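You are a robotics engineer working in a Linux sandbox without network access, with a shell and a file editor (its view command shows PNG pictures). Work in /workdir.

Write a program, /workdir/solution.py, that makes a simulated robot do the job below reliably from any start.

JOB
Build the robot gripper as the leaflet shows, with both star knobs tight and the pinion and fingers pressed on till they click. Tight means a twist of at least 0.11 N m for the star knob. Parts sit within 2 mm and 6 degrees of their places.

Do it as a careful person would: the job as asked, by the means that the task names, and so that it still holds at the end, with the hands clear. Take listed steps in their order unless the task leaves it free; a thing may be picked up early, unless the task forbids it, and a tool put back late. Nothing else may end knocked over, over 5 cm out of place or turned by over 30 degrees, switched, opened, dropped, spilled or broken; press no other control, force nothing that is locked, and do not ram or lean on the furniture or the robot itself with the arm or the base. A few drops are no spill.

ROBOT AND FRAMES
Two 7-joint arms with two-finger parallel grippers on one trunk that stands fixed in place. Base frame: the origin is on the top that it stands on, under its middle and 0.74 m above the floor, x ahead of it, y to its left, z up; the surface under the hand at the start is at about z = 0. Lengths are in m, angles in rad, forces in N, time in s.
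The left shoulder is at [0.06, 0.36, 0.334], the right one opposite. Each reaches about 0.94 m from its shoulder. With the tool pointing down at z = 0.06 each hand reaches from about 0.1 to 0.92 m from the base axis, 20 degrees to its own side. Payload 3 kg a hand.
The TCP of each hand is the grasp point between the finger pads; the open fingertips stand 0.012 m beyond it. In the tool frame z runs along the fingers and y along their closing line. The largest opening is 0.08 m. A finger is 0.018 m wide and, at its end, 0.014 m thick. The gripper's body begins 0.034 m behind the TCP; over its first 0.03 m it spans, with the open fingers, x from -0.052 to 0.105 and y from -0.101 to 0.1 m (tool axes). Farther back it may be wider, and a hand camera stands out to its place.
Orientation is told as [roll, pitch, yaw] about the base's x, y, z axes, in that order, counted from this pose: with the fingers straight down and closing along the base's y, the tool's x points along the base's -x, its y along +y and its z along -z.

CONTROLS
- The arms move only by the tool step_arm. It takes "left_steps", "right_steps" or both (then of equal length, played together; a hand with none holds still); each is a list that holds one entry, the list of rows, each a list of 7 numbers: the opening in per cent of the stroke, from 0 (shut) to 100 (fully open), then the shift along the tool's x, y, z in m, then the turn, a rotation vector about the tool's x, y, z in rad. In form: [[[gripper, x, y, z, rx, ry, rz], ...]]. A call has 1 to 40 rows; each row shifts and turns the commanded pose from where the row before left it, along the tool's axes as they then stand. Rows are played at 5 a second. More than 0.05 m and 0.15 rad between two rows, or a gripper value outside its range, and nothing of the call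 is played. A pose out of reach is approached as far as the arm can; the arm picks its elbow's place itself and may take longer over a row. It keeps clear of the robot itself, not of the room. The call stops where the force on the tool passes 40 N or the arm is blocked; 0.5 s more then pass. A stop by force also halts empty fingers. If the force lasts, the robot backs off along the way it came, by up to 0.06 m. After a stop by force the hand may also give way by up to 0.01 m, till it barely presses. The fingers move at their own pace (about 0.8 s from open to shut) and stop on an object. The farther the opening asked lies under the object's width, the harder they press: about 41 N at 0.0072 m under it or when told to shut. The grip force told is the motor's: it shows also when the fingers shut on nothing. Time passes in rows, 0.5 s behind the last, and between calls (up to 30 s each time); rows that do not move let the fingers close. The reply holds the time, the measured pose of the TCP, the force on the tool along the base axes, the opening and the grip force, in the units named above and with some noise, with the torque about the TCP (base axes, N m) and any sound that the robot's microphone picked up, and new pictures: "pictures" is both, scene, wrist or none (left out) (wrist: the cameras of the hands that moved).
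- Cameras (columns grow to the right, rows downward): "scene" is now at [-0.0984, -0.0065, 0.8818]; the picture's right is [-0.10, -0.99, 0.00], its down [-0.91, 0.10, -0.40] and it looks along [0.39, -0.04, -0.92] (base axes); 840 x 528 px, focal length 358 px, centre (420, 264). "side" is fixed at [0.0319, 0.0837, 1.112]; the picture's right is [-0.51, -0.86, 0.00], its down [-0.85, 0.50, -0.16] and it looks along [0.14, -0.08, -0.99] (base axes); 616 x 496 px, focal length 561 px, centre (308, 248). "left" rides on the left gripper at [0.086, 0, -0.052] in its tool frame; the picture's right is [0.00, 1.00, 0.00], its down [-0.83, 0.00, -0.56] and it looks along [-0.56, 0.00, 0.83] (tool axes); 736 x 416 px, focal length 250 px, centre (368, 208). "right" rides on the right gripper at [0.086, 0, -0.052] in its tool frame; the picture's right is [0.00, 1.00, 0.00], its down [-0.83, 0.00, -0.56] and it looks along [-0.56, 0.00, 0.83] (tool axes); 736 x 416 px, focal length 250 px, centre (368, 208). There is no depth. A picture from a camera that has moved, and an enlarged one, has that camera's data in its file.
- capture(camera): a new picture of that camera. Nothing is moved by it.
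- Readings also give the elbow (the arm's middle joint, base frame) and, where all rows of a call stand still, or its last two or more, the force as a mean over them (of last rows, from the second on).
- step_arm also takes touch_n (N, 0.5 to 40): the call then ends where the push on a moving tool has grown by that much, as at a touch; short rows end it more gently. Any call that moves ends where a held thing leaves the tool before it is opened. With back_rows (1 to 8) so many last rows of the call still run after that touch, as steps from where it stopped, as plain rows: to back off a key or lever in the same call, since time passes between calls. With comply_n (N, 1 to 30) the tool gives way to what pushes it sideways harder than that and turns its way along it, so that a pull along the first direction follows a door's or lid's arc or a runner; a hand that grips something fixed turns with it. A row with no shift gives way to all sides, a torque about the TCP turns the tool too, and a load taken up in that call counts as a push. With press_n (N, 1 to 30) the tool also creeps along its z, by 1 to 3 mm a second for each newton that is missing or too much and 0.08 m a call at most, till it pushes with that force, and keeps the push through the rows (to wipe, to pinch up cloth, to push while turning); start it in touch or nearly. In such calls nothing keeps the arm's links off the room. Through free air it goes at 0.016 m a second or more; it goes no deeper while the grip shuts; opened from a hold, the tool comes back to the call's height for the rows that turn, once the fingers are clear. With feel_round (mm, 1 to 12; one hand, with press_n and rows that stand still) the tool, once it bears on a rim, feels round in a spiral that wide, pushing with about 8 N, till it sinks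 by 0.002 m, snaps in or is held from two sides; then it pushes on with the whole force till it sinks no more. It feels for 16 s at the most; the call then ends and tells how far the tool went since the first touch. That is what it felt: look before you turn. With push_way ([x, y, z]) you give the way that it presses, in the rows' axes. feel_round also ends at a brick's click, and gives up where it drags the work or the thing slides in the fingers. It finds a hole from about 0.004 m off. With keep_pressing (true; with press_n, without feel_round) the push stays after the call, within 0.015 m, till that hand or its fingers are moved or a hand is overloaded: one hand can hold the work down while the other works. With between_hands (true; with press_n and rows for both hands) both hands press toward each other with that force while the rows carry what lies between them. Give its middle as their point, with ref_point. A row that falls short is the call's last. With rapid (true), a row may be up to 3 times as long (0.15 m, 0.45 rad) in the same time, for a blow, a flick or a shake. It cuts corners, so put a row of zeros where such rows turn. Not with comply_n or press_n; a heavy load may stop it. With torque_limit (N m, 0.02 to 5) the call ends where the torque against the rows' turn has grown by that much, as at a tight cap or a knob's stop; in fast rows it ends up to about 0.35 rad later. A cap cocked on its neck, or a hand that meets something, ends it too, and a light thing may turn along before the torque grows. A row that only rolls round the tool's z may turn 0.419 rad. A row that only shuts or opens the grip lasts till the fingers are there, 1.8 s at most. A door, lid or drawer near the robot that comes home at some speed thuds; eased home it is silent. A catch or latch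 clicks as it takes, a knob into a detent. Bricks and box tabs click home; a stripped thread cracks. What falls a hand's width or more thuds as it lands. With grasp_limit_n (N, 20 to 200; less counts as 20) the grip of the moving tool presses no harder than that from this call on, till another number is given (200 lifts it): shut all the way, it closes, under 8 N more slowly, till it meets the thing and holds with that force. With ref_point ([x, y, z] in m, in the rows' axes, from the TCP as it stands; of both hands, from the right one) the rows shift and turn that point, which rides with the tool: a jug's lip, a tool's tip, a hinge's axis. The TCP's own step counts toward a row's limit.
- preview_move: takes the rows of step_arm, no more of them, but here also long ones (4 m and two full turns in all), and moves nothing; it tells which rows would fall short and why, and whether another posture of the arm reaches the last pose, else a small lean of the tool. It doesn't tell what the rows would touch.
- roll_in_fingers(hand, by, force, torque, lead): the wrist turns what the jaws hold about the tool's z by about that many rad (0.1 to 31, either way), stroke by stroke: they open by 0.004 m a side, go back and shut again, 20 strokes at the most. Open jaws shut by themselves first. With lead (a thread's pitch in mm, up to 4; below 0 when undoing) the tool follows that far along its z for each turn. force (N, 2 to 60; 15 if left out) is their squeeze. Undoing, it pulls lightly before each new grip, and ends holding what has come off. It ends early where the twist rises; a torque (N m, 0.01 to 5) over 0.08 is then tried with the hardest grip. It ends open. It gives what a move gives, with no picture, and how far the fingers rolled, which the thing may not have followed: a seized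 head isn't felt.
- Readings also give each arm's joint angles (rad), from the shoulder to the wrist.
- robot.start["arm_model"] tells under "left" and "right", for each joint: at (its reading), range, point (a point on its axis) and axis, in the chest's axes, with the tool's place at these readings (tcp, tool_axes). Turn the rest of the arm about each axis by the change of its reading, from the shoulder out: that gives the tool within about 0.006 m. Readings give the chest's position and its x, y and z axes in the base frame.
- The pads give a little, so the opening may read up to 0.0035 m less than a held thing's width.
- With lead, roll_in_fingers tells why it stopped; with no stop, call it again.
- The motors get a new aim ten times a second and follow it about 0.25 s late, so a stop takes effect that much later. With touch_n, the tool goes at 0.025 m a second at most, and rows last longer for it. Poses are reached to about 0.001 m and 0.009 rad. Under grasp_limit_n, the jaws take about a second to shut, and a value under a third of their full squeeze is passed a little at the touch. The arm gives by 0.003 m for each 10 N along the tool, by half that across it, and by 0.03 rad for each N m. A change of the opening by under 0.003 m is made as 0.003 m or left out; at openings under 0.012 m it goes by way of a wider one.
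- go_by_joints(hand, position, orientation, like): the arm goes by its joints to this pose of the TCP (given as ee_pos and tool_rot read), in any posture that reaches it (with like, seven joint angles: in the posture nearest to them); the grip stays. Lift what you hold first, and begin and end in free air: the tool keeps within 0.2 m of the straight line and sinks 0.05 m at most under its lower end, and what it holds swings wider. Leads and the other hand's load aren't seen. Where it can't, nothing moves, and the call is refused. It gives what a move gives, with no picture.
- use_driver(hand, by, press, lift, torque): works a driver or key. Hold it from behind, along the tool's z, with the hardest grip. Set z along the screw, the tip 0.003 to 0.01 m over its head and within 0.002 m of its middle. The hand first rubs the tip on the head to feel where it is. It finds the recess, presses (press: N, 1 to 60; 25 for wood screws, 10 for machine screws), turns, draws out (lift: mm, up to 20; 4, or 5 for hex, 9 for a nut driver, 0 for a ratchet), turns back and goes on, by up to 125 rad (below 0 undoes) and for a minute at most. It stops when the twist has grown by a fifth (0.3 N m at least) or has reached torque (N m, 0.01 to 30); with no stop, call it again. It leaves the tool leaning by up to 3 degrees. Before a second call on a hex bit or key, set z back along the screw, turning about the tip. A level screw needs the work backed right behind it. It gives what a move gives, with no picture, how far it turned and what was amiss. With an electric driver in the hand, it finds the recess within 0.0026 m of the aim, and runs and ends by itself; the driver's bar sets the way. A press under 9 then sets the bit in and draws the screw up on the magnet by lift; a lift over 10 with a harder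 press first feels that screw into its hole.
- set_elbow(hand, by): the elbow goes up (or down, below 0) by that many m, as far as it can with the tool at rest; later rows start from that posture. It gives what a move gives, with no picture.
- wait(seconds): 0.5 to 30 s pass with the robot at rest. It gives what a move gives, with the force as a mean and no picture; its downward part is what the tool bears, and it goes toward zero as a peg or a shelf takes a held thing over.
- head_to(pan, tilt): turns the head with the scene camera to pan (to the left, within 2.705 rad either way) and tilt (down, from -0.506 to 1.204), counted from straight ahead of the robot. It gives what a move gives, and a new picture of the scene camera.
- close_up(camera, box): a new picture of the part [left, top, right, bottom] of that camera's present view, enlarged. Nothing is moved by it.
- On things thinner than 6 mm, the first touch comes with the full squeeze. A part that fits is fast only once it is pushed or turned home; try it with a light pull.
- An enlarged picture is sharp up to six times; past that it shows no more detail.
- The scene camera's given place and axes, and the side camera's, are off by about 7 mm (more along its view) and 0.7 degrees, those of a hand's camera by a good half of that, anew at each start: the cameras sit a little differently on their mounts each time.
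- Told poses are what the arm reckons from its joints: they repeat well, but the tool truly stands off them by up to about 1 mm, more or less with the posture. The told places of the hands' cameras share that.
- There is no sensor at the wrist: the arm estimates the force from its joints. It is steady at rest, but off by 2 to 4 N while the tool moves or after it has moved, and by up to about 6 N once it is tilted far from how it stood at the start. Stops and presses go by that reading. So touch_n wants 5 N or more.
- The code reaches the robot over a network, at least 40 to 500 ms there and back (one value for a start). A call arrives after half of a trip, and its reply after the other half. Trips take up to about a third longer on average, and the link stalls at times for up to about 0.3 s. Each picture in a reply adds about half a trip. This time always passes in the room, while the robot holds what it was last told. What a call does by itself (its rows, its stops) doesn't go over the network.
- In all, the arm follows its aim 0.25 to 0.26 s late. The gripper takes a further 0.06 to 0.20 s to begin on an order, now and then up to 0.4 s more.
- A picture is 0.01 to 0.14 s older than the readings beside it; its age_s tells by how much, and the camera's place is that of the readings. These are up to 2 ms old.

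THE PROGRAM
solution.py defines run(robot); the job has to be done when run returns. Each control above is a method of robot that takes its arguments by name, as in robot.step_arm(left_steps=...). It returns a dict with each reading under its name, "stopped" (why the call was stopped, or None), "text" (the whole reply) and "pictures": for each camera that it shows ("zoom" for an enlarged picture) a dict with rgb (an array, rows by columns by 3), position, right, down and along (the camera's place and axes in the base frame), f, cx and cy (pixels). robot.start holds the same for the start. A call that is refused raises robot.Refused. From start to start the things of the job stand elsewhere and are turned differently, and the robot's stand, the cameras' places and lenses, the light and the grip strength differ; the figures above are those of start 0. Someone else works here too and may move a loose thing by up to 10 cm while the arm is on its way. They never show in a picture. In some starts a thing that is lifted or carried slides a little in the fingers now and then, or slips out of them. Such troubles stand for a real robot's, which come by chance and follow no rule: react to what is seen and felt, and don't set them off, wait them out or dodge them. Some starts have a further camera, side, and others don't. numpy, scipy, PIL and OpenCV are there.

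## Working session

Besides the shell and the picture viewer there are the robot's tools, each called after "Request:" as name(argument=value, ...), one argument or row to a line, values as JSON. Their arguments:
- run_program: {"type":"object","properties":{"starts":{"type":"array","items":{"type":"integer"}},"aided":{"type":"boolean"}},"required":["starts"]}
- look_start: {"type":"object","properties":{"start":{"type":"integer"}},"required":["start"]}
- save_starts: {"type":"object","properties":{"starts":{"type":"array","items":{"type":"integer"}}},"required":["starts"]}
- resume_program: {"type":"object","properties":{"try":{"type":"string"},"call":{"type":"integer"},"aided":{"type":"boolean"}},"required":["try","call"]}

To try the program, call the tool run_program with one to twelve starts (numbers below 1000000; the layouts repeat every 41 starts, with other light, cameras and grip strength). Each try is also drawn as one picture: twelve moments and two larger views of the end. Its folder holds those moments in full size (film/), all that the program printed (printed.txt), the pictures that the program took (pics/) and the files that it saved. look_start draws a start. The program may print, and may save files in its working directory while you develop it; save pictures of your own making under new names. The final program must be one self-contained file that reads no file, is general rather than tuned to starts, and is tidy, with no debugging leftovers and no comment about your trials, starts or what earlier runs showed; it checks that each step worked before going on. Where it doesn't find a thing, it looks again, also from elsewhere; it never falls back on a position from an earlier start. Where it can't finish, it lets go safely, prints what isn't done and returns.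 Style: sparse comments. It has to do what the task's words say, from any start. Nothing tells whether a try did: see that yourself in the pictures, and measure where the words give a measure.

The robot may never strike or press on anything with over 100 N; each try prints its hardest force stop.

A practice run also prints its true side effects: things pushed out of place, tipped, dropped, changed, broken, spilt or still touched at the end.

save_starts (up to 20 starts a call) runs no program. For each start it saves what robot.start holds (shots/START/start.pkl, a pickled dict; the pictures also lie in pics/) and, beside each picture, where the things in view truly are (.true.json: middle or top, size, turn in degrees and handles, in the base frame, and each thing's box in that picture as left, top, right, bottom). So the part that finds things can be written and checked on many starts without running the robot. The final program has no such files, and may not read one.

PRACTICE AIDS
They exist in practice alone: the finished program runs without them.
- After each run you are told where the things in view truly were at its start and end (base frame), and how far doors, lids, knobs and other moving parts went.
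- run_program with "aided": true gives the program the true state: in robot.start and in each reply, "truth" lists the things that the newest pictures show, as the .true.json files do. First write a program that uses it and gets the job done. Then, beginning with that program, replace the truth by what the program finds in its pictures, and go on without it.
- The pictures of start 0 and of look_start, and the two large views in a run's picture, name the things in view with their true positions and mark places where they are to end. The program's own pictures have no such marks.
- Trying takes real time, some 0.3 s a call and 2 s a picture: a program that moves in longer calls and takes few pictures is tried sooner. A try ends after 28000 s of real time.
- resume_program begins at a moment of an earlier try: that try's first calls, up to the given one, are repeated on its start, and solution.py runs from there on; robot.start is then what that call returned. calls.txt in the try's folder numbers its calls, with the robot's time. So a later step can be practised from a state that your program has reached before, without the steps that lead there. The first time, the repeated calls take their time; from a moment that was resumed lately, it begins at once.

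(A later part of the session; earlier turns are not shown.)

```bash
cd /workdir && cat src/00_head.py src/80_build.py src/90_run.py
```

```text
"""Builds the robot gripper kit. Part frames and models are in mm, everything else in m."""
import itertools
import math
from collections import namedtuple
from functools import partial

import cv2
import numpy as np
from scipy.sparse.csgraph import dijkstra
from scipy.spatial import ConvexHull
from scipy.spatial.distance import cdist
from scipy.spatial.transform import Rotation

MM = 0.001
PI = math.pi
X, Y, Z = np.eye(3)
UP = Z
DOWN = np.diag([-1.0, 1.0, -1.0])
HANDS = ("left", "right")


# ---------------------------------------------------------------- poses

def pose(p=(0, 0, 0), R=None):
    T = np.eye(4)
    T[:3, 3] = p
    if R is not None:
        T[:3, :3] = R
    return T


def turn(v):
    return cv2.Rodrigues(np.array(v, float))[0]


def rotvec(R):
    return Rotation.from_matrix(R).as_rotvec()


def rz(a):
    return turn((0, 0, a))


def at(x=0.0, y=0.0, z=0.0, yaw=0.0):
    return pose(np.array([x, y, z]) * MM, rz(yaw))


def inv(T):
    return pose(-T[:3, :3].T @ T[:3, 3], T[:3, :3].T)


def put(T, P):
    return np.asarray(P) @ T[:3, :3].T + T[:3, 3]


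def nudge(T, d):
    """Shifts and turns T along its own axes."""
    return T @ pose(d[:3], turn(d[3:]))


def offset(A, B):
    """The nudge that takes A to B."""
    D = inv(A) @ B
    return np.r_[D[:3, 3], rotvec(D[:3, :3])]


def lifted(T, h):
    return pose(UP * h) @ T


def heading(T):
    return math.atan2(T[1, 0], T[0, 0])


def wrap(a, period=2 * PI):
    return (a + period / 2) % period - period / 2


def unit(v):
    return v / np.maximum(np.linalg.norm(v, axis=-1, keepdims=True), 1e-12)


def dist(a, b=0.0):
    return float(np.linalg.norm(np.asarray(a) - b))



# ---------------------------------------------------------------- building

PECKS = [(0, 0), (1.2, 0), (-1.2, 0), (0, 1.2), (0, -1.2), (2.4, 0), (-2.4, 0)]
CLICKING = ("pinion", "finger")
PITCH = 0.8


class Builder(Planner):
    def __init__(self, robot):
        super().__init__(robot)
        self.clicks, self.slides = 0, 0

    def find_body(self, near=None):
        if not self.loose("body"):
            self.search("body", near)
        found = max(self.loose("body"), key=lambda t: t.merit)
        self.body = self.body or found
        self.body.T, self.body.source = found.T, found.source
        self.things = [t for t in self.things if t is not found] + [self.body]

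    def prepare(self):
        """Finds the kit, and sees to it that the body stands where both hands can work on it."""
        if not self.body:
            self.survey()
            self.find_body()
        self.calibrate(min(self.arms, key=lambda arm: dist(FOOT[arm.hand], self.body.middle)))
        for _ in range(3):
            cost = self.site_cost(self.body.T)
            say("site", self.body.middle, round(heading(self.body.T), 2), cost)  #DEV
            if cost is not None:
                break
            self.move_body()
        for arm in self.arms:
            self.calibrate(arm)

    def see_body(self, arm):
        """Measures the body anew, and gives the picture; it has to be about where the hand was sent for."""
        before = self.body.T
        view = self.identify(arm, self.body)
        moved = offset(before, self.body.T)
        if dist(moved[:3]) > 0.02 or dist(moved[3:]) > 0.3:
            raise Trouble("the body has moved")
        return view

    def measure(self, view, n, ranges):
        """Where a picture shows the part of step n, in the body's frame, and how well."""
        body, screens = self.body, view.screens
        kind, seat = body.members[n]
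        view.screens = screens + [(SHAPES[k], body.T @ S) for m, (k, S) in enumerate(body.members) if m != n]
        T, quality = locate(view, SHAPES[kind], body.T @ seat, ranges, 2 * np.array(ranges))
        snap("member_" + kind, view, [(SHAPES[kind], T)])  #DEV
        note("  member", kind, round(quality, 2), mm(offset(body.T @ STEPS[n].seat, T)))  #DEV
        view.screens = screens
        return inv(body.T) @ T, quality

    def line_up(self, arm, n):
        """Brings a held part just over its seat, and gives the seat."""
        body, (kind, _, parent) = self.body, STEPS[n]
        way = self.way_in(n, body.T, arm, arm.grip)
        if not way:
            raise Trouble(f"the {arm.hand} hand can't get to the {kind}'s seat")
        self.engage(arm, way.q)
        steep, seat = self.see_body(arm), way.seat
        if parent:
            S, quality = self.measure(steep, parent, (0.003, 0.002, 0, 0, 0, 0))
            S = S if quality > 0.25 else body.members[parent][1]
            seat = pose((S - STEPS[parent].seat)[:3, 3] * [1, 1, 0]) @ seat
        if arm.settle(lifted(body.T @ seat, (FITS[kind].meets + 5) * MM) @ inv(arm.hold), 0.005, touch_n=12)["stopped"]:
            raise Trouble(f"the {kind} met something over its seat")
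        if self.has_slid(arm) and self.slides < 2:
            self.slides += 1
            raise Trouble(f"the {kind} slid in the jaws")
        if kind != "cover":
            low = arm.look(body.points(), 0.0)
            body.T, _ = triangulate(steep, low, body.shape, body.T, body.spin)
            snap("near_" + kind, low, [(body.shape, body.T)])  #DEV
        return seat

    def sink(self, arm, seat):
        """Lowers the held part into its seat; where it catches, tries again a little to the side."""
        kind = arm.load.kind
        fit, goal = FITS[kind], self.body.T @ seat @ inv(arm.hold)
        for x, y in PECKS:
            aim = goal @ at(x, y)
            arm.settle(lifted(aim, (fit.meets + 2) * MM))
            arm.glide(lifted(aim, fit.lowest * MM), np.clip(fit.meets / 16, 0.7, 1.5) * MM, touch_n=fit.touch)
            note("  in", kind, x, y, mm(offset(self.body.T @ seat, arm.T @ arm.hold)), arm.read("contact_force"))  #DEV
            if arm.T[2, 3] - goal[2, 3] < fit.inside * MM:
                return
        raise Trouble(f"the {kind} doesn't go in")

    def press(self, arm, kind):
        """Presses harder and harder till the part clicks, or once if it isn't one that does."""
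        for force in (14, 22, 30) if kind in CLICKING else (16,):
            arm.play([arm.aim] * 9, press_n=force)
            note("  press", kind, force, mm(arm.T[2, 3]), arm.read("contact_force"), arm.width)  #DEV
            if self.link.clicks > self.clicks:
                break
        arm.ease()

    def wind(self, arm, n):
        """Starts a knob on its thread, bearing lightly on it."""
        arm.glide(lifted(arm.aim, -1.5 * MM))
        arm.roll(self.space(arm, 0.027, self.used_by(n)).free_roll(arm.q))

    def mount(self, n):
        kind, self.clicks = STEPS[n].kind, self.link.clicks
        arm = self.fetch(n)
        seat = self.line_up(arm, n)
        self.sink(arm, seat)
        self.body.set_member(n, kind, lifted(seat, 4.5 * MM * (kind == "knob")))
        arm.load, self.slides = None, 0
        if kind == "knob":
            self.wind(arm, n)
        elif kind in CLICKING + ("tip",):
            self.press(arm, kind)
        self.let_go(arm, 8 * MM)
        arm.rise(RISE)

    def inspect(self, n, limit):
        """Tells whether the part of step n lies less than limit over its seat, looking from elsewhere if need be."""
        body, (kind, seat, _) = self.body, STEPS[n]
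        P, seen = put(body.T @ seat, SHAPES[kind].middle), False
        spin = {"spacer": 0, "knob": PI / 6, "pinion": 0.1}.get(kind, 0.03)
        near = [arm for arm in self.arms if dist(arm.T[:3, 3], P + UP * RISE) < 0.06]
        for arm in itertools.chain(near, self.hover(P, 0.1, 2)):
            S, quality = self.measure(self.identify(arm, body), n, (0.002, 0.002, 0.005, 0, 0, spin))
            seen |= quality > 0.25
            if quality > 0.25 and S[2, 3] - seat[2, 3] < limit and dist(S[:2, 3], seat[:2, 3]) < 3 * MM:
                if kind == "knob":
                    body.set_member(n, kind, pose((*seat[:2, 3], S[2, 3]), S[:3, :3]))
                return True
        if not seen and n == len(body.members) - 1:
            body.drop_member()
            raise Lost(f"the {kind} isn't in its seat", kind, P * [1, 1, 0])
        return False

    def go_over(self, n, grips):
        """Brings an empty hand over a seat, and gives its way and its picture of the body."""
        ways = self.ways_in(n, self.body.T, grips)
        if not ways:
            self.move_body()
            raise Trouble(f"no hand got to the {STEPS[n].kind}")
        way = min(ways, key=lambda way: way.cost)
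        way.arm.jaws(0.027)
        self.engage(way.arm, way.q)
        return way, self.see_body(way.arm)

    def thumb(self, n):
        """Presses a part home with the shut fingertips."""
        kind = STEPS[n].kind
        (_, arm, grip, seat, _), _ = self.go_over(n, THUMBS[kind])
        arm.shut(0.0)
        goal = self.body.T @ pose(self.body.members[n][1][:3, 3], seat[:3, :3]) @ grip.T
        if not arm.glide(lifted(goal, FITS[kind].inside * MM + 0.004), 0.005, touch_n=12)["stopped"]:
            arm.glide(lifted(goal, -4 * MM), 0.001, touch_n=8)
            self.press(arm, kind)
            if kind in CLICKING and self.link.clicks == self.clicks:
                arm.glide(lifted(arm.T, -0.016), 0.0015, touch_n=39)
        arm.rise(RISE)
        arm.jaws(0.04)

    def fit(self, n):
        """Does step n, or what is left of it, and checks it."""
        kind = STEPS[n].kind
        if len(self.body.members) == n:
            self.mount(n)
        limit = {"knob": 8, "pinion": 4}.get(kind, 2.2) * MM

        def home():
            return self.inspect(n, limit) and (kind not in CLICKING or self.link.clicks > self.clicks)

        if not home():
            if kind in THUMBS:
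                self.thumb(n)
            if kind not in THUMBS or not home():
                raise Trouble(f"the {kind} doesn't go home")

    def twist(self, arm, n, start, angle, torque):
        """Rolls a knob from that pose of the hand over its seat, and tells whether the twist rose to the torque."""
        body, seat = self.body, STEPS[n].seat
        height = max(body.members[n][1][2, 3] - seat[2, 3], 0)
        if arm.settle(lifted(body.T @ start, height), 0.01)["stopped"]:
            raise Trouble("the jaws don't get round the knob")
        before = arm.T  #DEV
        reply = self.link.call("roll_in_fingers", hand=arm.hand, by=angle, force=15, torque=torque, lead=PITCH)
        arm.aim = arm.T
        arm.jaws(0.028)
        view = arm.look(put(body.T @ seat, SHAPES["knob"].corners), 0.012)
        S, quality = self.measure(view, n, (0, 0, 0.003, 0, 0, PI / 6))
        note("  twist", angle, torque, reply["stopped"], mm(offset(before, arm.T)), np.round(arm.q, 2), [(t["centre"][2], t["yaw"]) for t in _S["truth"] if t["name"] in ("star knob", "gripper body") and t["centre"][2] > 0.02])  #DEV
        if quality > 0.2:
            body.set_member(n, "knob", S)
        return "rose to the torque" in reply["text"]

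    def tighten(self, n):
        """Screws a knob down while the other hand keeps the body from turning."""
        body, team = self.body, self.team(n, self.body.T)
        if not team:
            self.move_body()
            raise Trouble("the hands didn't get to the knob together")
        arm, holder = team.arm, self.other(team.arm)
        arm.jaws(0.028)
        holder.jaws(0.075)
        self.engage(arm, team.q)
        self.see_body(arm)
        self.travel(holder, team.holder_q)
        if holder.glide(body.T @ team.hold, 0.005, touch_n=12)["stopped"] or not holder.shut(0.056):
            raise Trouble("the other hand doesn't get hold of the cover")
        steep = self.see_body(arm)
        if arm.glide(lifted(body.T @ team.start, 0.018), 0.005, touch_n=12)["stopped"]:
            raise Trouble("something is in the way over the knob")
        body.T, _ = triangulate(steep, arm.look(body.points(), 0.0), body.shape, body.T, body.spin)
        tight = any(self.twist(arm, n, team.start, 12, 0.14) for _ in range(7))
        self.twist(arm, n, team.start, 1.5, 0.18)
        arm.rise(RISE)
        holder.jaws(0.075)
        holder.glide(nudge(holder.aim, (0, 0, -HOLD_LANE, 0, 0, 0)))
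        if not tight or not self.inspect(n, 1.2 * MM):
            raise Trouble("the knob doesn't come down tight on the cover")


# ---------------------------------------------------------------- the whole job

MISHAPS = (Trouble, ValueError, ArithmeticError, IndexError, cv2.error)


class Job(Builder):
    def back_off(self):
        """Opens the jaws that carry nothing, and lifts the hands out of the work."""
        for arm in self.arms:
            arm.aim = arm.T
            if not arm.load and arm.opening == 0:
                arm.jaws(arm.width + 0.008)
            load = filling(arm.load.boxes(arm.hold) if arm.load else [])
            if arm.T[2, 3] < 0.2 and self.space(arm, arm.width, load=load).tool_room(arm.T) < 0.02:
                arm.rise(RISE)

    def recover(self, trouble):
        place = getattr(trouble, "place", None)
        self.back_off()
        if self.body and self.body not in self.things + [arm.load for arm in self.arms]:
            self.find_body(place)
        elif place is not None:
            self.search(trouble.kind, place)
        elif self.body:
            self.glance(min(self.arms, key=lambda arm: arm.T[2, 3]), clutter=True)
        for arm in self.arms:
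            if arm.load:
                self.put_aside(arm)

    def persist(self, step, attempts=8):
        """Tries a step till it works, and gives the last trouble if it never does."""
        trouble = None
        for arm in self.arms:
            arm.barred = []
        for _ in range(attempts):
            try:
                if trouble:
                    self.recover(trouble)
                step()
                return None
            except MISHAPS as mishap:
                trouble = mishap
                dump(self, "trouble")  #DEV
                say("TROUBLE", repr(mishap), "" if isinstance(mishap, Trouble) else __import__("traceback").format_exc())  #DEV
        return trouble

    def withdraw(self):
        """Leaves both hands empty and away from the work."""
        self.back_off()
        for arm in self.arms:
            if arm.load:
                self.put_aside(arm)
        for arm in sorted(self.arms, key=lambda arm: -arm.T[2, 3]):
            self.park(arm)

    def set_down_here(self):
        for arm in self.arms:
            if arm.load:
                arm.glide(lifted(arm.T, -arm.T[2, 3]), 0.004, touch_n=8)
                self.let_go(arm, 0.012)
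                arm.rise(RISE)

    def tasks(self):
        found = [("finding the kit", self.prepare)]
        for n, step in enumerate(STEPS[1:], 1):
            found.append((f"fitting a {step.kind}", partial(self.fit, n)))
            if step.kind == "knob":
                found.append(("tightening a knob", partial(self.tighten, n)))
        return found


def run(robot):
    job = Job(robot)
    tasks = job.tasks()
    tasks = resumed(job, tasks)  #DEV
    for k, (name, step) in enumerate(tasks):
        checkpoint(job, name, len(tasks) - k)  #DEV
        trouble = job.persist(step)
        if trouble:
            print(f"Stopped, since {trouble}. Not done: {', '.join(name for name, _ in tasks[k:])}.")
            break
    else:
        print("The gripper is built.")
    if job.persist(job.withdraw, 2):
        job.persist(job.set_down_here, 1)
        print("The arms could not be parked.")
```

```bash
cd /workdir && cat src/10_shape.py src/15_parts.py src/30_kin.py src/35_balls.py
```

```text
# ---------------------------------------------------------------- part models

def rect(x0, x1, y0, y1, z, r=0.0, n=4):
    if not r:
        return np.array([[x1, y1, z], [x0, y1, z], [x0, y0, z], [x1, y0, z]], float)
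    hubs = rect(x0 + r, x1 - r, y0 + r, y1 - r, z)
    arcs = [(k + np.linspace(0, 1, n + 1)) * PI / 2 for k in range(4)]
    return np.vstack([c + r * np.c_[np.cos(a), np.sin(a), 0 * a] for c, a in zip(hubs, arcs)])


def block(x0, x1, y0, y1, z0, z1, bevel=0.0, r=0.0):
    """Rings of a box whose top edge is bevelled inward (outward below 0, as at a hole's mouth)."""
    rings = [rect(x0, x1, y0, y1, z0, r), rect(x0, x1, y0, y1, z1 - abs(bevel), r)]
    if bevel:
        rings.append(rect(x0 + bevel, x1 - bevel, y0 + bevel, y1 - bevel, z1, r and max(r - bevel, 0.3)))
    return rings


def lathe(x, y, profile, n=32):
    a = np.arange(n) * 2 * PI / n
    return [np.c_[x + r * np.cos(a), y + r * np.sin(a), z + 0 * a] for r, z in profile]


def planes(points):
    return np.unique(np.round(ConvexHull(points).equations, 7), axis=0)


def span(hull, P, D):
    """Where the rays P + t D enter and leave a convex hull."""
    gap = P @ hull[:, :3].T + hull[:, 3]
    rate = D @ hull[:, :3].T
    rate[np.abs(rate) < 1e-9] = 1e-9
    t = -gap / rate
    return np.where(rate < 0, t, -np.inf).max(1), np.where(rate > 0, t, np.inf).min(1)


class Shape:
    """A part as lofted solids and holes, with sample points along its edges."""

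    def __init__(self, spacing=1.0):
        self.spacing, self.lumps, self.solids, self.holes, self.rows = spacing * MM, [], [], [], []

    def add(self, rings, hole=False, solid=True, mute=(), ribs=True, frame=None):
        V = np.array(rings) * MM
        W = np.roll(V, -1, 1)
        side = unit(np.cross(W[:-1] - V[:-1] + W[1:] - V[1:], V[1:] - V[:-1] + W[1:] - W[:-1]))
        cap = np.broadcast_to(UP, V[:1].shape)
        faces = np.concatenate([-cap, -side if hole else side, cap])
        edges = [(V[k], W[k], faces[k], faces[k + 1]) for k in range(len(V)) if k not in mute]
        if ribs:
            edges += [(V[k - 1], V[k], np.roll(faces[k], 1, 0), faces[k]) for k in range(1, len(V))]
        F = np.eye(4) if frame is None else frame
        corners = put(F, V.reshape(-1, 3))
        if hole:
            self.holes.append(planes(corners))
        else:
            self.lumps.append(corners)
            self.solids += [(corners, planes(corners))] * solid
        for group in edges:
            for a, b, n1, n2 in zip(*group):
                n = max(1, round(dist(a, b) / self.spacing))
                for t in (np.arange(n) + 0.5) / n:
                    self.rows.append(np.r_[put(F, a + t * (b - a)), F[:3, :3] @ unit(b - a), F[:3, :3] @ n1,
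                                           F[:3, :3] @ n2, dist(a, b) / n / MM, len(self.holes) * hole])
        return self

    def done(self):
        A = self.rows = np.array(self.rows)
        self.P, self.tangent, self.n1, self.n2 = A[:, 0:3], A[:, 3:6], A[:, 6:9], A[:, 9:12]
        self.length, self.hole = A[:, 12], A[:, 13]
        self.crease = (self.n1 * self.n2).sum(1) < 0.85
        self.corners = np.vstack(self.lumps)
        self.low, self.high = self.corners.min(0), self.corners.max(0)
        self.middle = (self.low + self.high) / 2
        self.radius = dist(self.high, self.low) / 2
        return self

    def hides(self, P, eye):
        D = unit(eye - P)
        hidden = np.zeros(len(P), bool)
        for corners, hull in self.solids:
            hub = corners.mean(0)
            near = np.linalg.norm(np.cross(hub - P, D), axis=1) < np.linalg.norm(corners - hub, axis=1).max()
            near &= ~hidden
            enter, leave = span(hull + [0, 0, 0, 0.03 * MM], P[near], D[near])
            hidden[near] = leave > np.maximum(enter, 0.05 * MM)
        return hidden

    def outline(self, T, eye, others=()):
        """Indices of the samples that can be seen from eye."""
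        e = put(inv(T), eye)
        f1, f2 = ((e - self.P) * self.n1).sum(1) > 0, ((e - self.P) * self.n2).sum(1) > 0
        idx = np.flatnonzero((f1 ^ f2) | (self.crease & f1 & f2))
        P = self.P[idx]
        for k, hull in enumerate(self.holes):
            inside = self.hole[idx] == k + 1
            D = unit(e - P[inside])
            P[inside] += D * np.clip(span(hull - [0, 0, 0, 0.01 * MM], P[inside], D)[1], 0, 0.05)[:, None]
        seen = ~self.hides(P, e)
        for shape, S in others:
            seen[seen] = ~shape.hides(put(inv(S) @ T, P[seen]), put(inv(S), eye))
        return idx[seen]


def merged(members):
    """One shape from several (shape, frame)."""
    whole = Shape()
    for shape, T in members:
        rows = shape.rows.copy()
        rows[:, :12] = (rows[:, :12].reshape(-1, 3) @ T[:3, :3].T).reshape(-1, 12)
        rows[:, :3] += T[:3, 3]
        rows[:, 13] += (shape.hole > 0) * len(whole.holes)
        whole.rows += list(rows)
        whole.lumps += [put(T, corners) for corners in shape.lumps]
        whole.solids += [(put(T, corners), hull @ inv(T)) for corners, hull in shape.solids]
        whole.holes += [hull @ inv(T) for hull in shape.holes]
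    return whole.done()


def body_shape():
    s = Shape(1.5).add(block(-74, 74, -28, 28, 1.3, 30, r=7))
    s.add(block(-30.3, 10.3, -10.3, 10.3, 3.6, 30, -1.2), hole=True)
    s.add(block(-48.4, -38.9, -10.3, 10.3, 30, 35, 1.2)).add(block(21.9, 48.4, -10.3, 10.3, 30, 35, 1.2))
    for F in (at(), at(yaw=PI)):
        s.add(block(-52, 52, 24.27, 28, 30, 37, 1.2), frame=F).add(block(48.3, 52, -24.3, 24.3, 30, 37, 1.2), frame=F)
        s.add(lathe(64, 0, [(2.5, 30), (2.5, 58.5), (1.5, 60)], 16), frame=F, mute=(1, 2))
    return s.done()


def servo_shape():
    s = Shape().add(block(-20, 20, -10, 10, 0.6, 33.1, 0.6, 1.5)).add(block(-27, 27, -9, 9, 26, 28, r=2.2))
    s.add(lathe(10, 0, [(6.1, 33), (6.1, 33.9)]), mute=(0,))
    s.add(lathe(10, 0, [(3, 34), (3, 40), (2.12, 40.9)], 24), mute=(0,))
    s.add(block(-20.1, 20.1, -10.1, 10.1, 11.6, 24.7, r=1.5), solid=False, ribs=False)
    for x, y in itertools.product((-24.05, 24.05), (-5, 5)):
        s.add(lathe(x, y, [(1.92, 28), (1.92, 28.05)], 16), solid=False, mute=(0,), ribs=False)
    return s.done()


def pinion_shape():
    def tooth(root, waist, tip, z):
        half = np.array([[13.3, tip, z], [11.65, waist, z], [10.1, root, z]])
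        return np.vstack([half, half[::-1] * [1, -1, 1]])

    s = Shape().add(lathe(0, 0, [(10.1, 0), (10.1, 8)]), mute=(0,), ribs=False)
    s.add(lathe(0, 0, [(3.06, 0), (3.06, 8)]), hole=True, mute=(0,), ribs=False)
    for k in range(16):
        s.add([tooth(1.19, 1.14, 0.35, 0), tooth(1.19, 1.14, 0.35, 6.4), tooth(0.39, 0.39, 0.15, 8)],
              frame=at(yaw=k * PI / 8), mute=(1,))
    return s.done()


def rack_shape():
    def tooth(root, tip, z):
        return np.array([[tip, 8.25, z], [-tip, 8.25, z], [-root, 5.1, z], [root, 5.1, z]])

    s = Shape().add(block(-36, 36, -5.1, 5.1, 0.5, 17)).add(block(24, 36, -3.5, 3.5, 17, 23.9))
    s.add(block(25.5, 34.5, -3.5, 3.5, 23.9, 35.9, 1.1))
    for k in range(14):
        s.add([tooth(1.9, 0.44, 0.5), tooth(1.9, 0.44, 15.6), tooth(0.66, 0.1, 17.2)],
              frame=at((k - 6.5) * 1.5 * PI), mute=(1,))
    return s.done()


def spacer_shape():
    s = Shape().add(lathe(0, 0, [(6, 0.45), (6, 17.7), (5.7, 18)], 48), mute=(1,))
    return s.add(lathe(0, 0, [(2.85, 0), (2.85, 17.16), (3.69, 18)]), hole=True, mute=(0,), ribs=False).done()


def cover_shape():
    s = Shape(1.5).add(block(-74, 74, -28, 28, 0.05, 5, r=7))
    for F in (at(), at(yaw=PI)):
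        s.add(lathe(64, 0, [(2.84, 0), (2.84, 4.2), (3.65, 5)], 24), hole=True, ribs=False, mute=(0,), frame=F)
        s.add(block(10.5, 49.6, -23, -15.1, 0, 5, -0.84), hole=True, mute=(0,), frame=F)
    return s.done()


def knob_shape():
    def star(valley, flank, spread, peak, z):
        a = (np.arange(6)[:, None] * PI / 3 + [-PI / 6, -spread, 0, spread]).ravel()
        r = np.tile([valley, flank, peak, flank], 6)
        return np.c_[r * np.cos(a), r * np.sin(a), z + 0 * a]

    s = Shape().add([star(8.48, 9.23, 0.315, 10.49, 4.2), star(8.48, 9.23, 0.315, 10.49, 12.4),
                     star(8.3, 9.43, 0.258, 9.83, 13)], solid=False, mute=(1,))
    s.add(lathe(0, 0, [(8.2, 4.2), (8.2, 12.95)], 12), mute=(0, 1), ribs=False)
    s.add(lathe(0, 0, [(6, 0), (6, 4.2)], 12), mute=(0, 1), ribs=False)
    return s.add(lathe(0, 0, [(2.8, 0), (2.8, 12.43), (3.37, 13)]), hole=True, mute=(0,), ribs=False).done()


def finger_shape():
    s = Shape().add(block(-8.5, 8.5, -8, 26.5, 0, 16, 0.8)).add(block(-4, 4, -7, 7, 16, 56, 1.4))
    socket = pose((0, 19 * MM, 0), turn((0, PI, 0)))
    return s.add(block(-4.62, 4.62, -3.63, 3.63, -12, 0, -1.04), hole=True, frame=socket).done()


def tip_shape():
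    s = Shape().add(block(-7.33, 7.33, -10.3, 10.3, 0, 28, 1.45, 2.6))
    return s.add(block(-4.2, 4.2, -7.2, 7.2, -24, 0, -1.0), hole=True, frame=pose(R=turn((0, PI, 0)))).done()


SHAPES = {"body": body_shape(), "servo": servo_shape(), "pinion": pinion_shape(), "rack": rack_shape(),
          "spacer": spacer_shape(), "cover": cover_shape(), "knob": knob_shape(), "finger": finger_shape(),
          "tip": tip_shape()}

JAW = (Shape(3).add([rect(-9.3, 9.3, 0.2, 16, -4.5), rect(-9.3, 9.3, 0.2, 14.5, 12.3)])
       .add([rect(-10, 10, 10, 29, -40), rect(-10, 10, 14, 28, -20), rect(-9.3, 9.3, 8, 16, -4.5)]).done())
BULK = {"body": [(-74, 74, -28, 28, 0, 37), (61.5, 66.5, -2.5, 2.5, 37, 60), (-66.5, -61.5, -2.5, 2.5, 37, 60)],
        "servo": [(-27, 27, -10, 10, 0, 34), (7, 13, -3, 3, 34, 41)],
        "pinion": [(-12.5, 12.5, -12.5, 12.5, 0, 8)],
        "rack": [(-36, 36, -5.1, 8.3, 0, 17), (24, 36, -3.5, 3.5, 17, 36)],
        "spacer": [(-6, 6, -6, 6, 0, 18)],
        "cover": [(-74, 74, -28, 28, 0, 5)],
        "knob": [(-10, 10, -10, 10, 0, 13)],
        "finger": [(-8.5, 8.5, -8, 26.5, 0, 16), (-4, 4, -7, 7, 16, 56)],
        "tip": [(-7.4, 7.4, -10.3, 10.3, 0, 28)]}
SPINS = {"pinion": 16, "spacer": 16, "knob": 6, "tip": 2, "cover": 2}
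SIDES = {"servo": (Y, -Y, X, -X, -Z), "pinion": (X + Y / 5, -Z), "rack": (Y, -Y, -Z), "spacer": (X,), "knob": (Y, -Z),
         "finger": (X, -X, Y, -Y), "tip": (X, Y, -Z)}


def grounded(shape, T, height=0.0):
    """T, raised or lowered till the shape's lowest corner is at that height."""
    return lifted(T, height - put(T, shape.corners)[:, 2].min())


def rests(kind):
    """The poses in which a part can lie on the table, upright first."""
    shape, bulk = SHAPES[kind], np.array(BULK[kind]).reshape(-1, 3, 2) * MM
    centre = np.average(bulk.mean(2), 0, np.diff(bulk).prod((1, 2)))
    hull = planes(shape.corners)
    feet = centre - (hull[:, :3] @ centre + hull[:, 3])[:, None] * hull[:, :3]
    stable = hull[(feet @ hull[:, :3].T + hull[:, 3]).max(1) < 1e-6]
    found = [at(z=12), at()] if kind == "cover" else [at()]
    for side in SIDES.get(kind, ()):
        *down, height = stable[(stable[:, :3] @ side).argmin()]
        found.append(pose(-height * UP, Rotation.align_vectors([-UP], [down])[0].as_matrix()))
    return found


RESTS = {kind: rests(kind) for kind in SHAPES}

# ---------------------------------------------------------------- the arms

DH = [(0, 0.334, 0), (0, 0, -PI / 2), (0, 0.316, PI / 2), (0.0825, 0, PI / 2),
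      (-0.0825, 0.384, -PI / 2), (0, 0, PI / 2), (0.088, 0, PI / 2)]
FLANGE = {"left": at(z=207.2, yaw=-3 * PI / 4), "right": at(z=207.2, yaw=3 * PI / 4)}
FOOT = {"left": np.array([0.06, 0.36, 0.0]), "right": np.array([0.06, -0.36, 0.0])}
SIGN = {"left": np.array([-1, 1, -1, -1, -1, -1, -1]), "right": np.array([1, 1, 1, -1, 1, -1, 1])}
ZERO = {"left": np.array([0, 0, 0, 0, 0, PI, -PI / 4]), "right": np.array([0, 0, 0, 0, 0, PI, PI / 4])}
LOW = np.array([-2.862, -1.728, -2.862, -3.037, -2.862, 0.018, -2.862])
HIGH = np.array([2.862, 1.728, 2.862, -0.105, 2.862, 3.717, 2.862])
FULL_STROKE = 3.2


def joint_frame(k, q):
    a, d, alpha = DH[k]
    c, s, ca, sa = np.cos(q), np.sin(q), math.cos(alpha), math.sin(alpha)
    T = np.zeros(np.shape(q) + (4, 4))
    T[..., 0, 0], T[..., 0, 1], T[..., 0, 3] = c, -s, a
    T[..., 1, 0], T[..., 1, 1], T[..., 1, 2], T[..., 1, 3] = s * ca, c * ca, -sa, -sa * d
    T[..., 2, 0], T[..., 2, 1], T[..., 2, 2], T[..., 2, 3] = s * sa, c * sa, ca, ca * d
    T[..., 3, 3] = 1
    return T


def chain(hand, Q):
    """The frames of links 1 to 7 and of the tool, for postures Q."""
    frames = [pose(FOOT[hand])]
    for k in range(7):
        frames.append(frames[-1] @ joint_frame(k, np.asarray(Q)[..., k]))
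    return frames[1:] + [frames[-1] @ FLANGE[hand]]


def postures(hand, T, q7=np.linspace(-2.8, 2.8, 113), margin=0.03):
    """All postures that reach the tool pose T, one family member for each angle of the last joint."""
    T6 = T @ inv(FLANGE[hand]) @ np.linalg.inv(joint_frame(6, q7))
    w = T6[:, :3, 3] - FOOT[hand] - [0, 0, DH[0][1]]
    upper, fore = math.hypot(0.316, 0.0825), math.hypot(0.384, 0.0825)
    with np.errstate(invalid="ignore"):
        q4 = np.arccos((upper ** 2 + fore ** 2 - (w ** 2).sum(1)) / (2 * upper * fore))
        q4 -= PI + math.atan2(0.0825, 0.316) + math.atan2(0.0825, 0.384)
        # The shoulder as seen from links 5 and 6.
        sx = 0.0825 - 0.0825 * np.cos(q4) - 0.316 * np.sin(q4)
        sz = -0.384 - 0.316 * np.cos(q4) + 0.0825 * np.sin(q4)
        v = -np.einsum("nji,nj->ni", T6[:, :3, :3], w)
        q5 = np.arcsin(v[:, 2] / sx)
    found = []
    for a5 in (q5, wrap(PI - q5)):
        q6 = (np.arctan2(sz, sx * np.cos(a5)) - np.arctan2(v[:, 1], v[:, 0]) + 1) % (2 * PI) - 1
        R3 = (T6[:, :3, :3] @ np.swapaxes(joint_frame(3, q4) @ joint_frame(4, a5) @ joint_frame(5, q6), 1, 2)[:, :3, :3])
        for s in (1, -1):
            q1 = np.arctan2(s * R3[:, 1, 2], s * R3[:, 0, 2])
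            q3 = np.arctan2(s * R3[:, 2, 1], -s * R3[:, 2, 0])
            found.append(np.c_[q1, s * np.arccos(np.clip(R3[:, 2, 2], -1, 1)), q3, q4, a5, q6, q7])
    Q = np.vstack(found)
    return Q[((Q > LOW + margin) & (Q < HIGH - margin)).all(1)]


def apart(hand, a, b):
    """How far the joints stand apart in two postures, at the most."""
    return np.linalg.norm((np.array(chain(hand, a)) - chain(hand, b))[:, :3, 3], axis=1).max()


def nearest(hand, T, q):
    """The posture for T that is most like q, in a list that is empty if there is none."""
    family = postures(hand, T)
    return list(family[np.argsort(np.linalg.norm(family - q, axis=1))[:1]])



def beads(n, a, b, r):
    return [(*p, r) for p in np.linspace(a, b, n)]


LINKS = [np.array(b) * MM for b in (
    beads(3, (0, 0, -170), (0, 0, -60), 58) + beads(2, (0, 0, 0), (0, -70, 0), 61),
    beads(2, (0, 0, 0), (0, 0, 70), 61) + beads(3, (0, -60, 0), (0, -170, 0), 59),
    beads(2, (0, 0, -100), (30, 20, -50), 60) + beads(2, (82, 0, 0), (82, 55, 0), 58),
    beads(2, (0, 0, 0), (0, 0, 55), 58) + beads(2, (-55, 50, 20), (-82, 100, 0), 60),
    beads(2, (0, 0, -225), (0, 35, -185), 57) + beads(4, (0, 72, -145), (0, 92, -50), 38)
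    + beads(2, (0, 25, 0), (0, 75, 0), 56),
    beads(2, (0, 0, 5), (44, 8, 8), 53) + beads(2, (88, -12, 0), (88, 36, 0), 48),
    [(0, 0, 75, 48), (42, 42, 82, 32), (-42, -42, 82, 32)])]
LINK_BALLS = {"right": LINKS,
              "left": [b * ([1, 1, -1, 1] if k % 2 else [1, -1, 1, 1]) for k, b in enumerate(LINKS)]}
PALM_BALLS = np.array(beads(11, (0, -84, -52), (0, 84, -52), 19) + beads(8, (0, -80, -76), (0, 80, -76), 24)
                      + beads(6, (0, -74, -98), (0, 74, -98), 29)
                      + beads(2, (-41, 0, -55), (-41, 0, -74), 19) + [(92, 0, -70, 23), (62, 0, -92, 22), (38, 0, -104, 22)]) * MM
JAW_BALLS = np.array([(x, y, 8, 4) for x in (-5.3, 0, 5.3) for y in (3.8, 10.2)]
                     + [(-2.5, 7.5, 0, 7.5), (2.5, 7.5, 0, 7.5), (0, 15, -11, 9.5), (0, 19, -25, 11)]) * MM
# The room that the robot keeps free around each arm's foot.
BASE_BALLS = {hand: np.array([(62, y, z, 99) for z in (20, 65, 107)] + [(-10, y, 40, 110)]) * MM
              for hand, y in zip(HANDS, (354.5, -354.5))}


def carried(T, balls):
    """Balls (x, y, z, r) that ride with the frames T, in the base frame."""
    P = balls[:, :3] @ np.swapaxes(T[..., :3, :3], -1, -2) + T[..., None, :3, 3]
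    return np.concatenate([P, np.broadcast_to(balls[:, 3:], P.shape[:-1] + (1,))], -1)


def hand_balls(opening):
    jaw = JAW_BALLS + [0, opening / 2, 0, 0]
    return np.vstack([PALM_BALLS, jaw, jaw * [1, -1, 1, 1]])


def arm_balls(hand, Q, tool):
    return [carried(F, b) for F, b in zip(chain(hand, Q), LINK_BALLS[hand] + [tool])]
```

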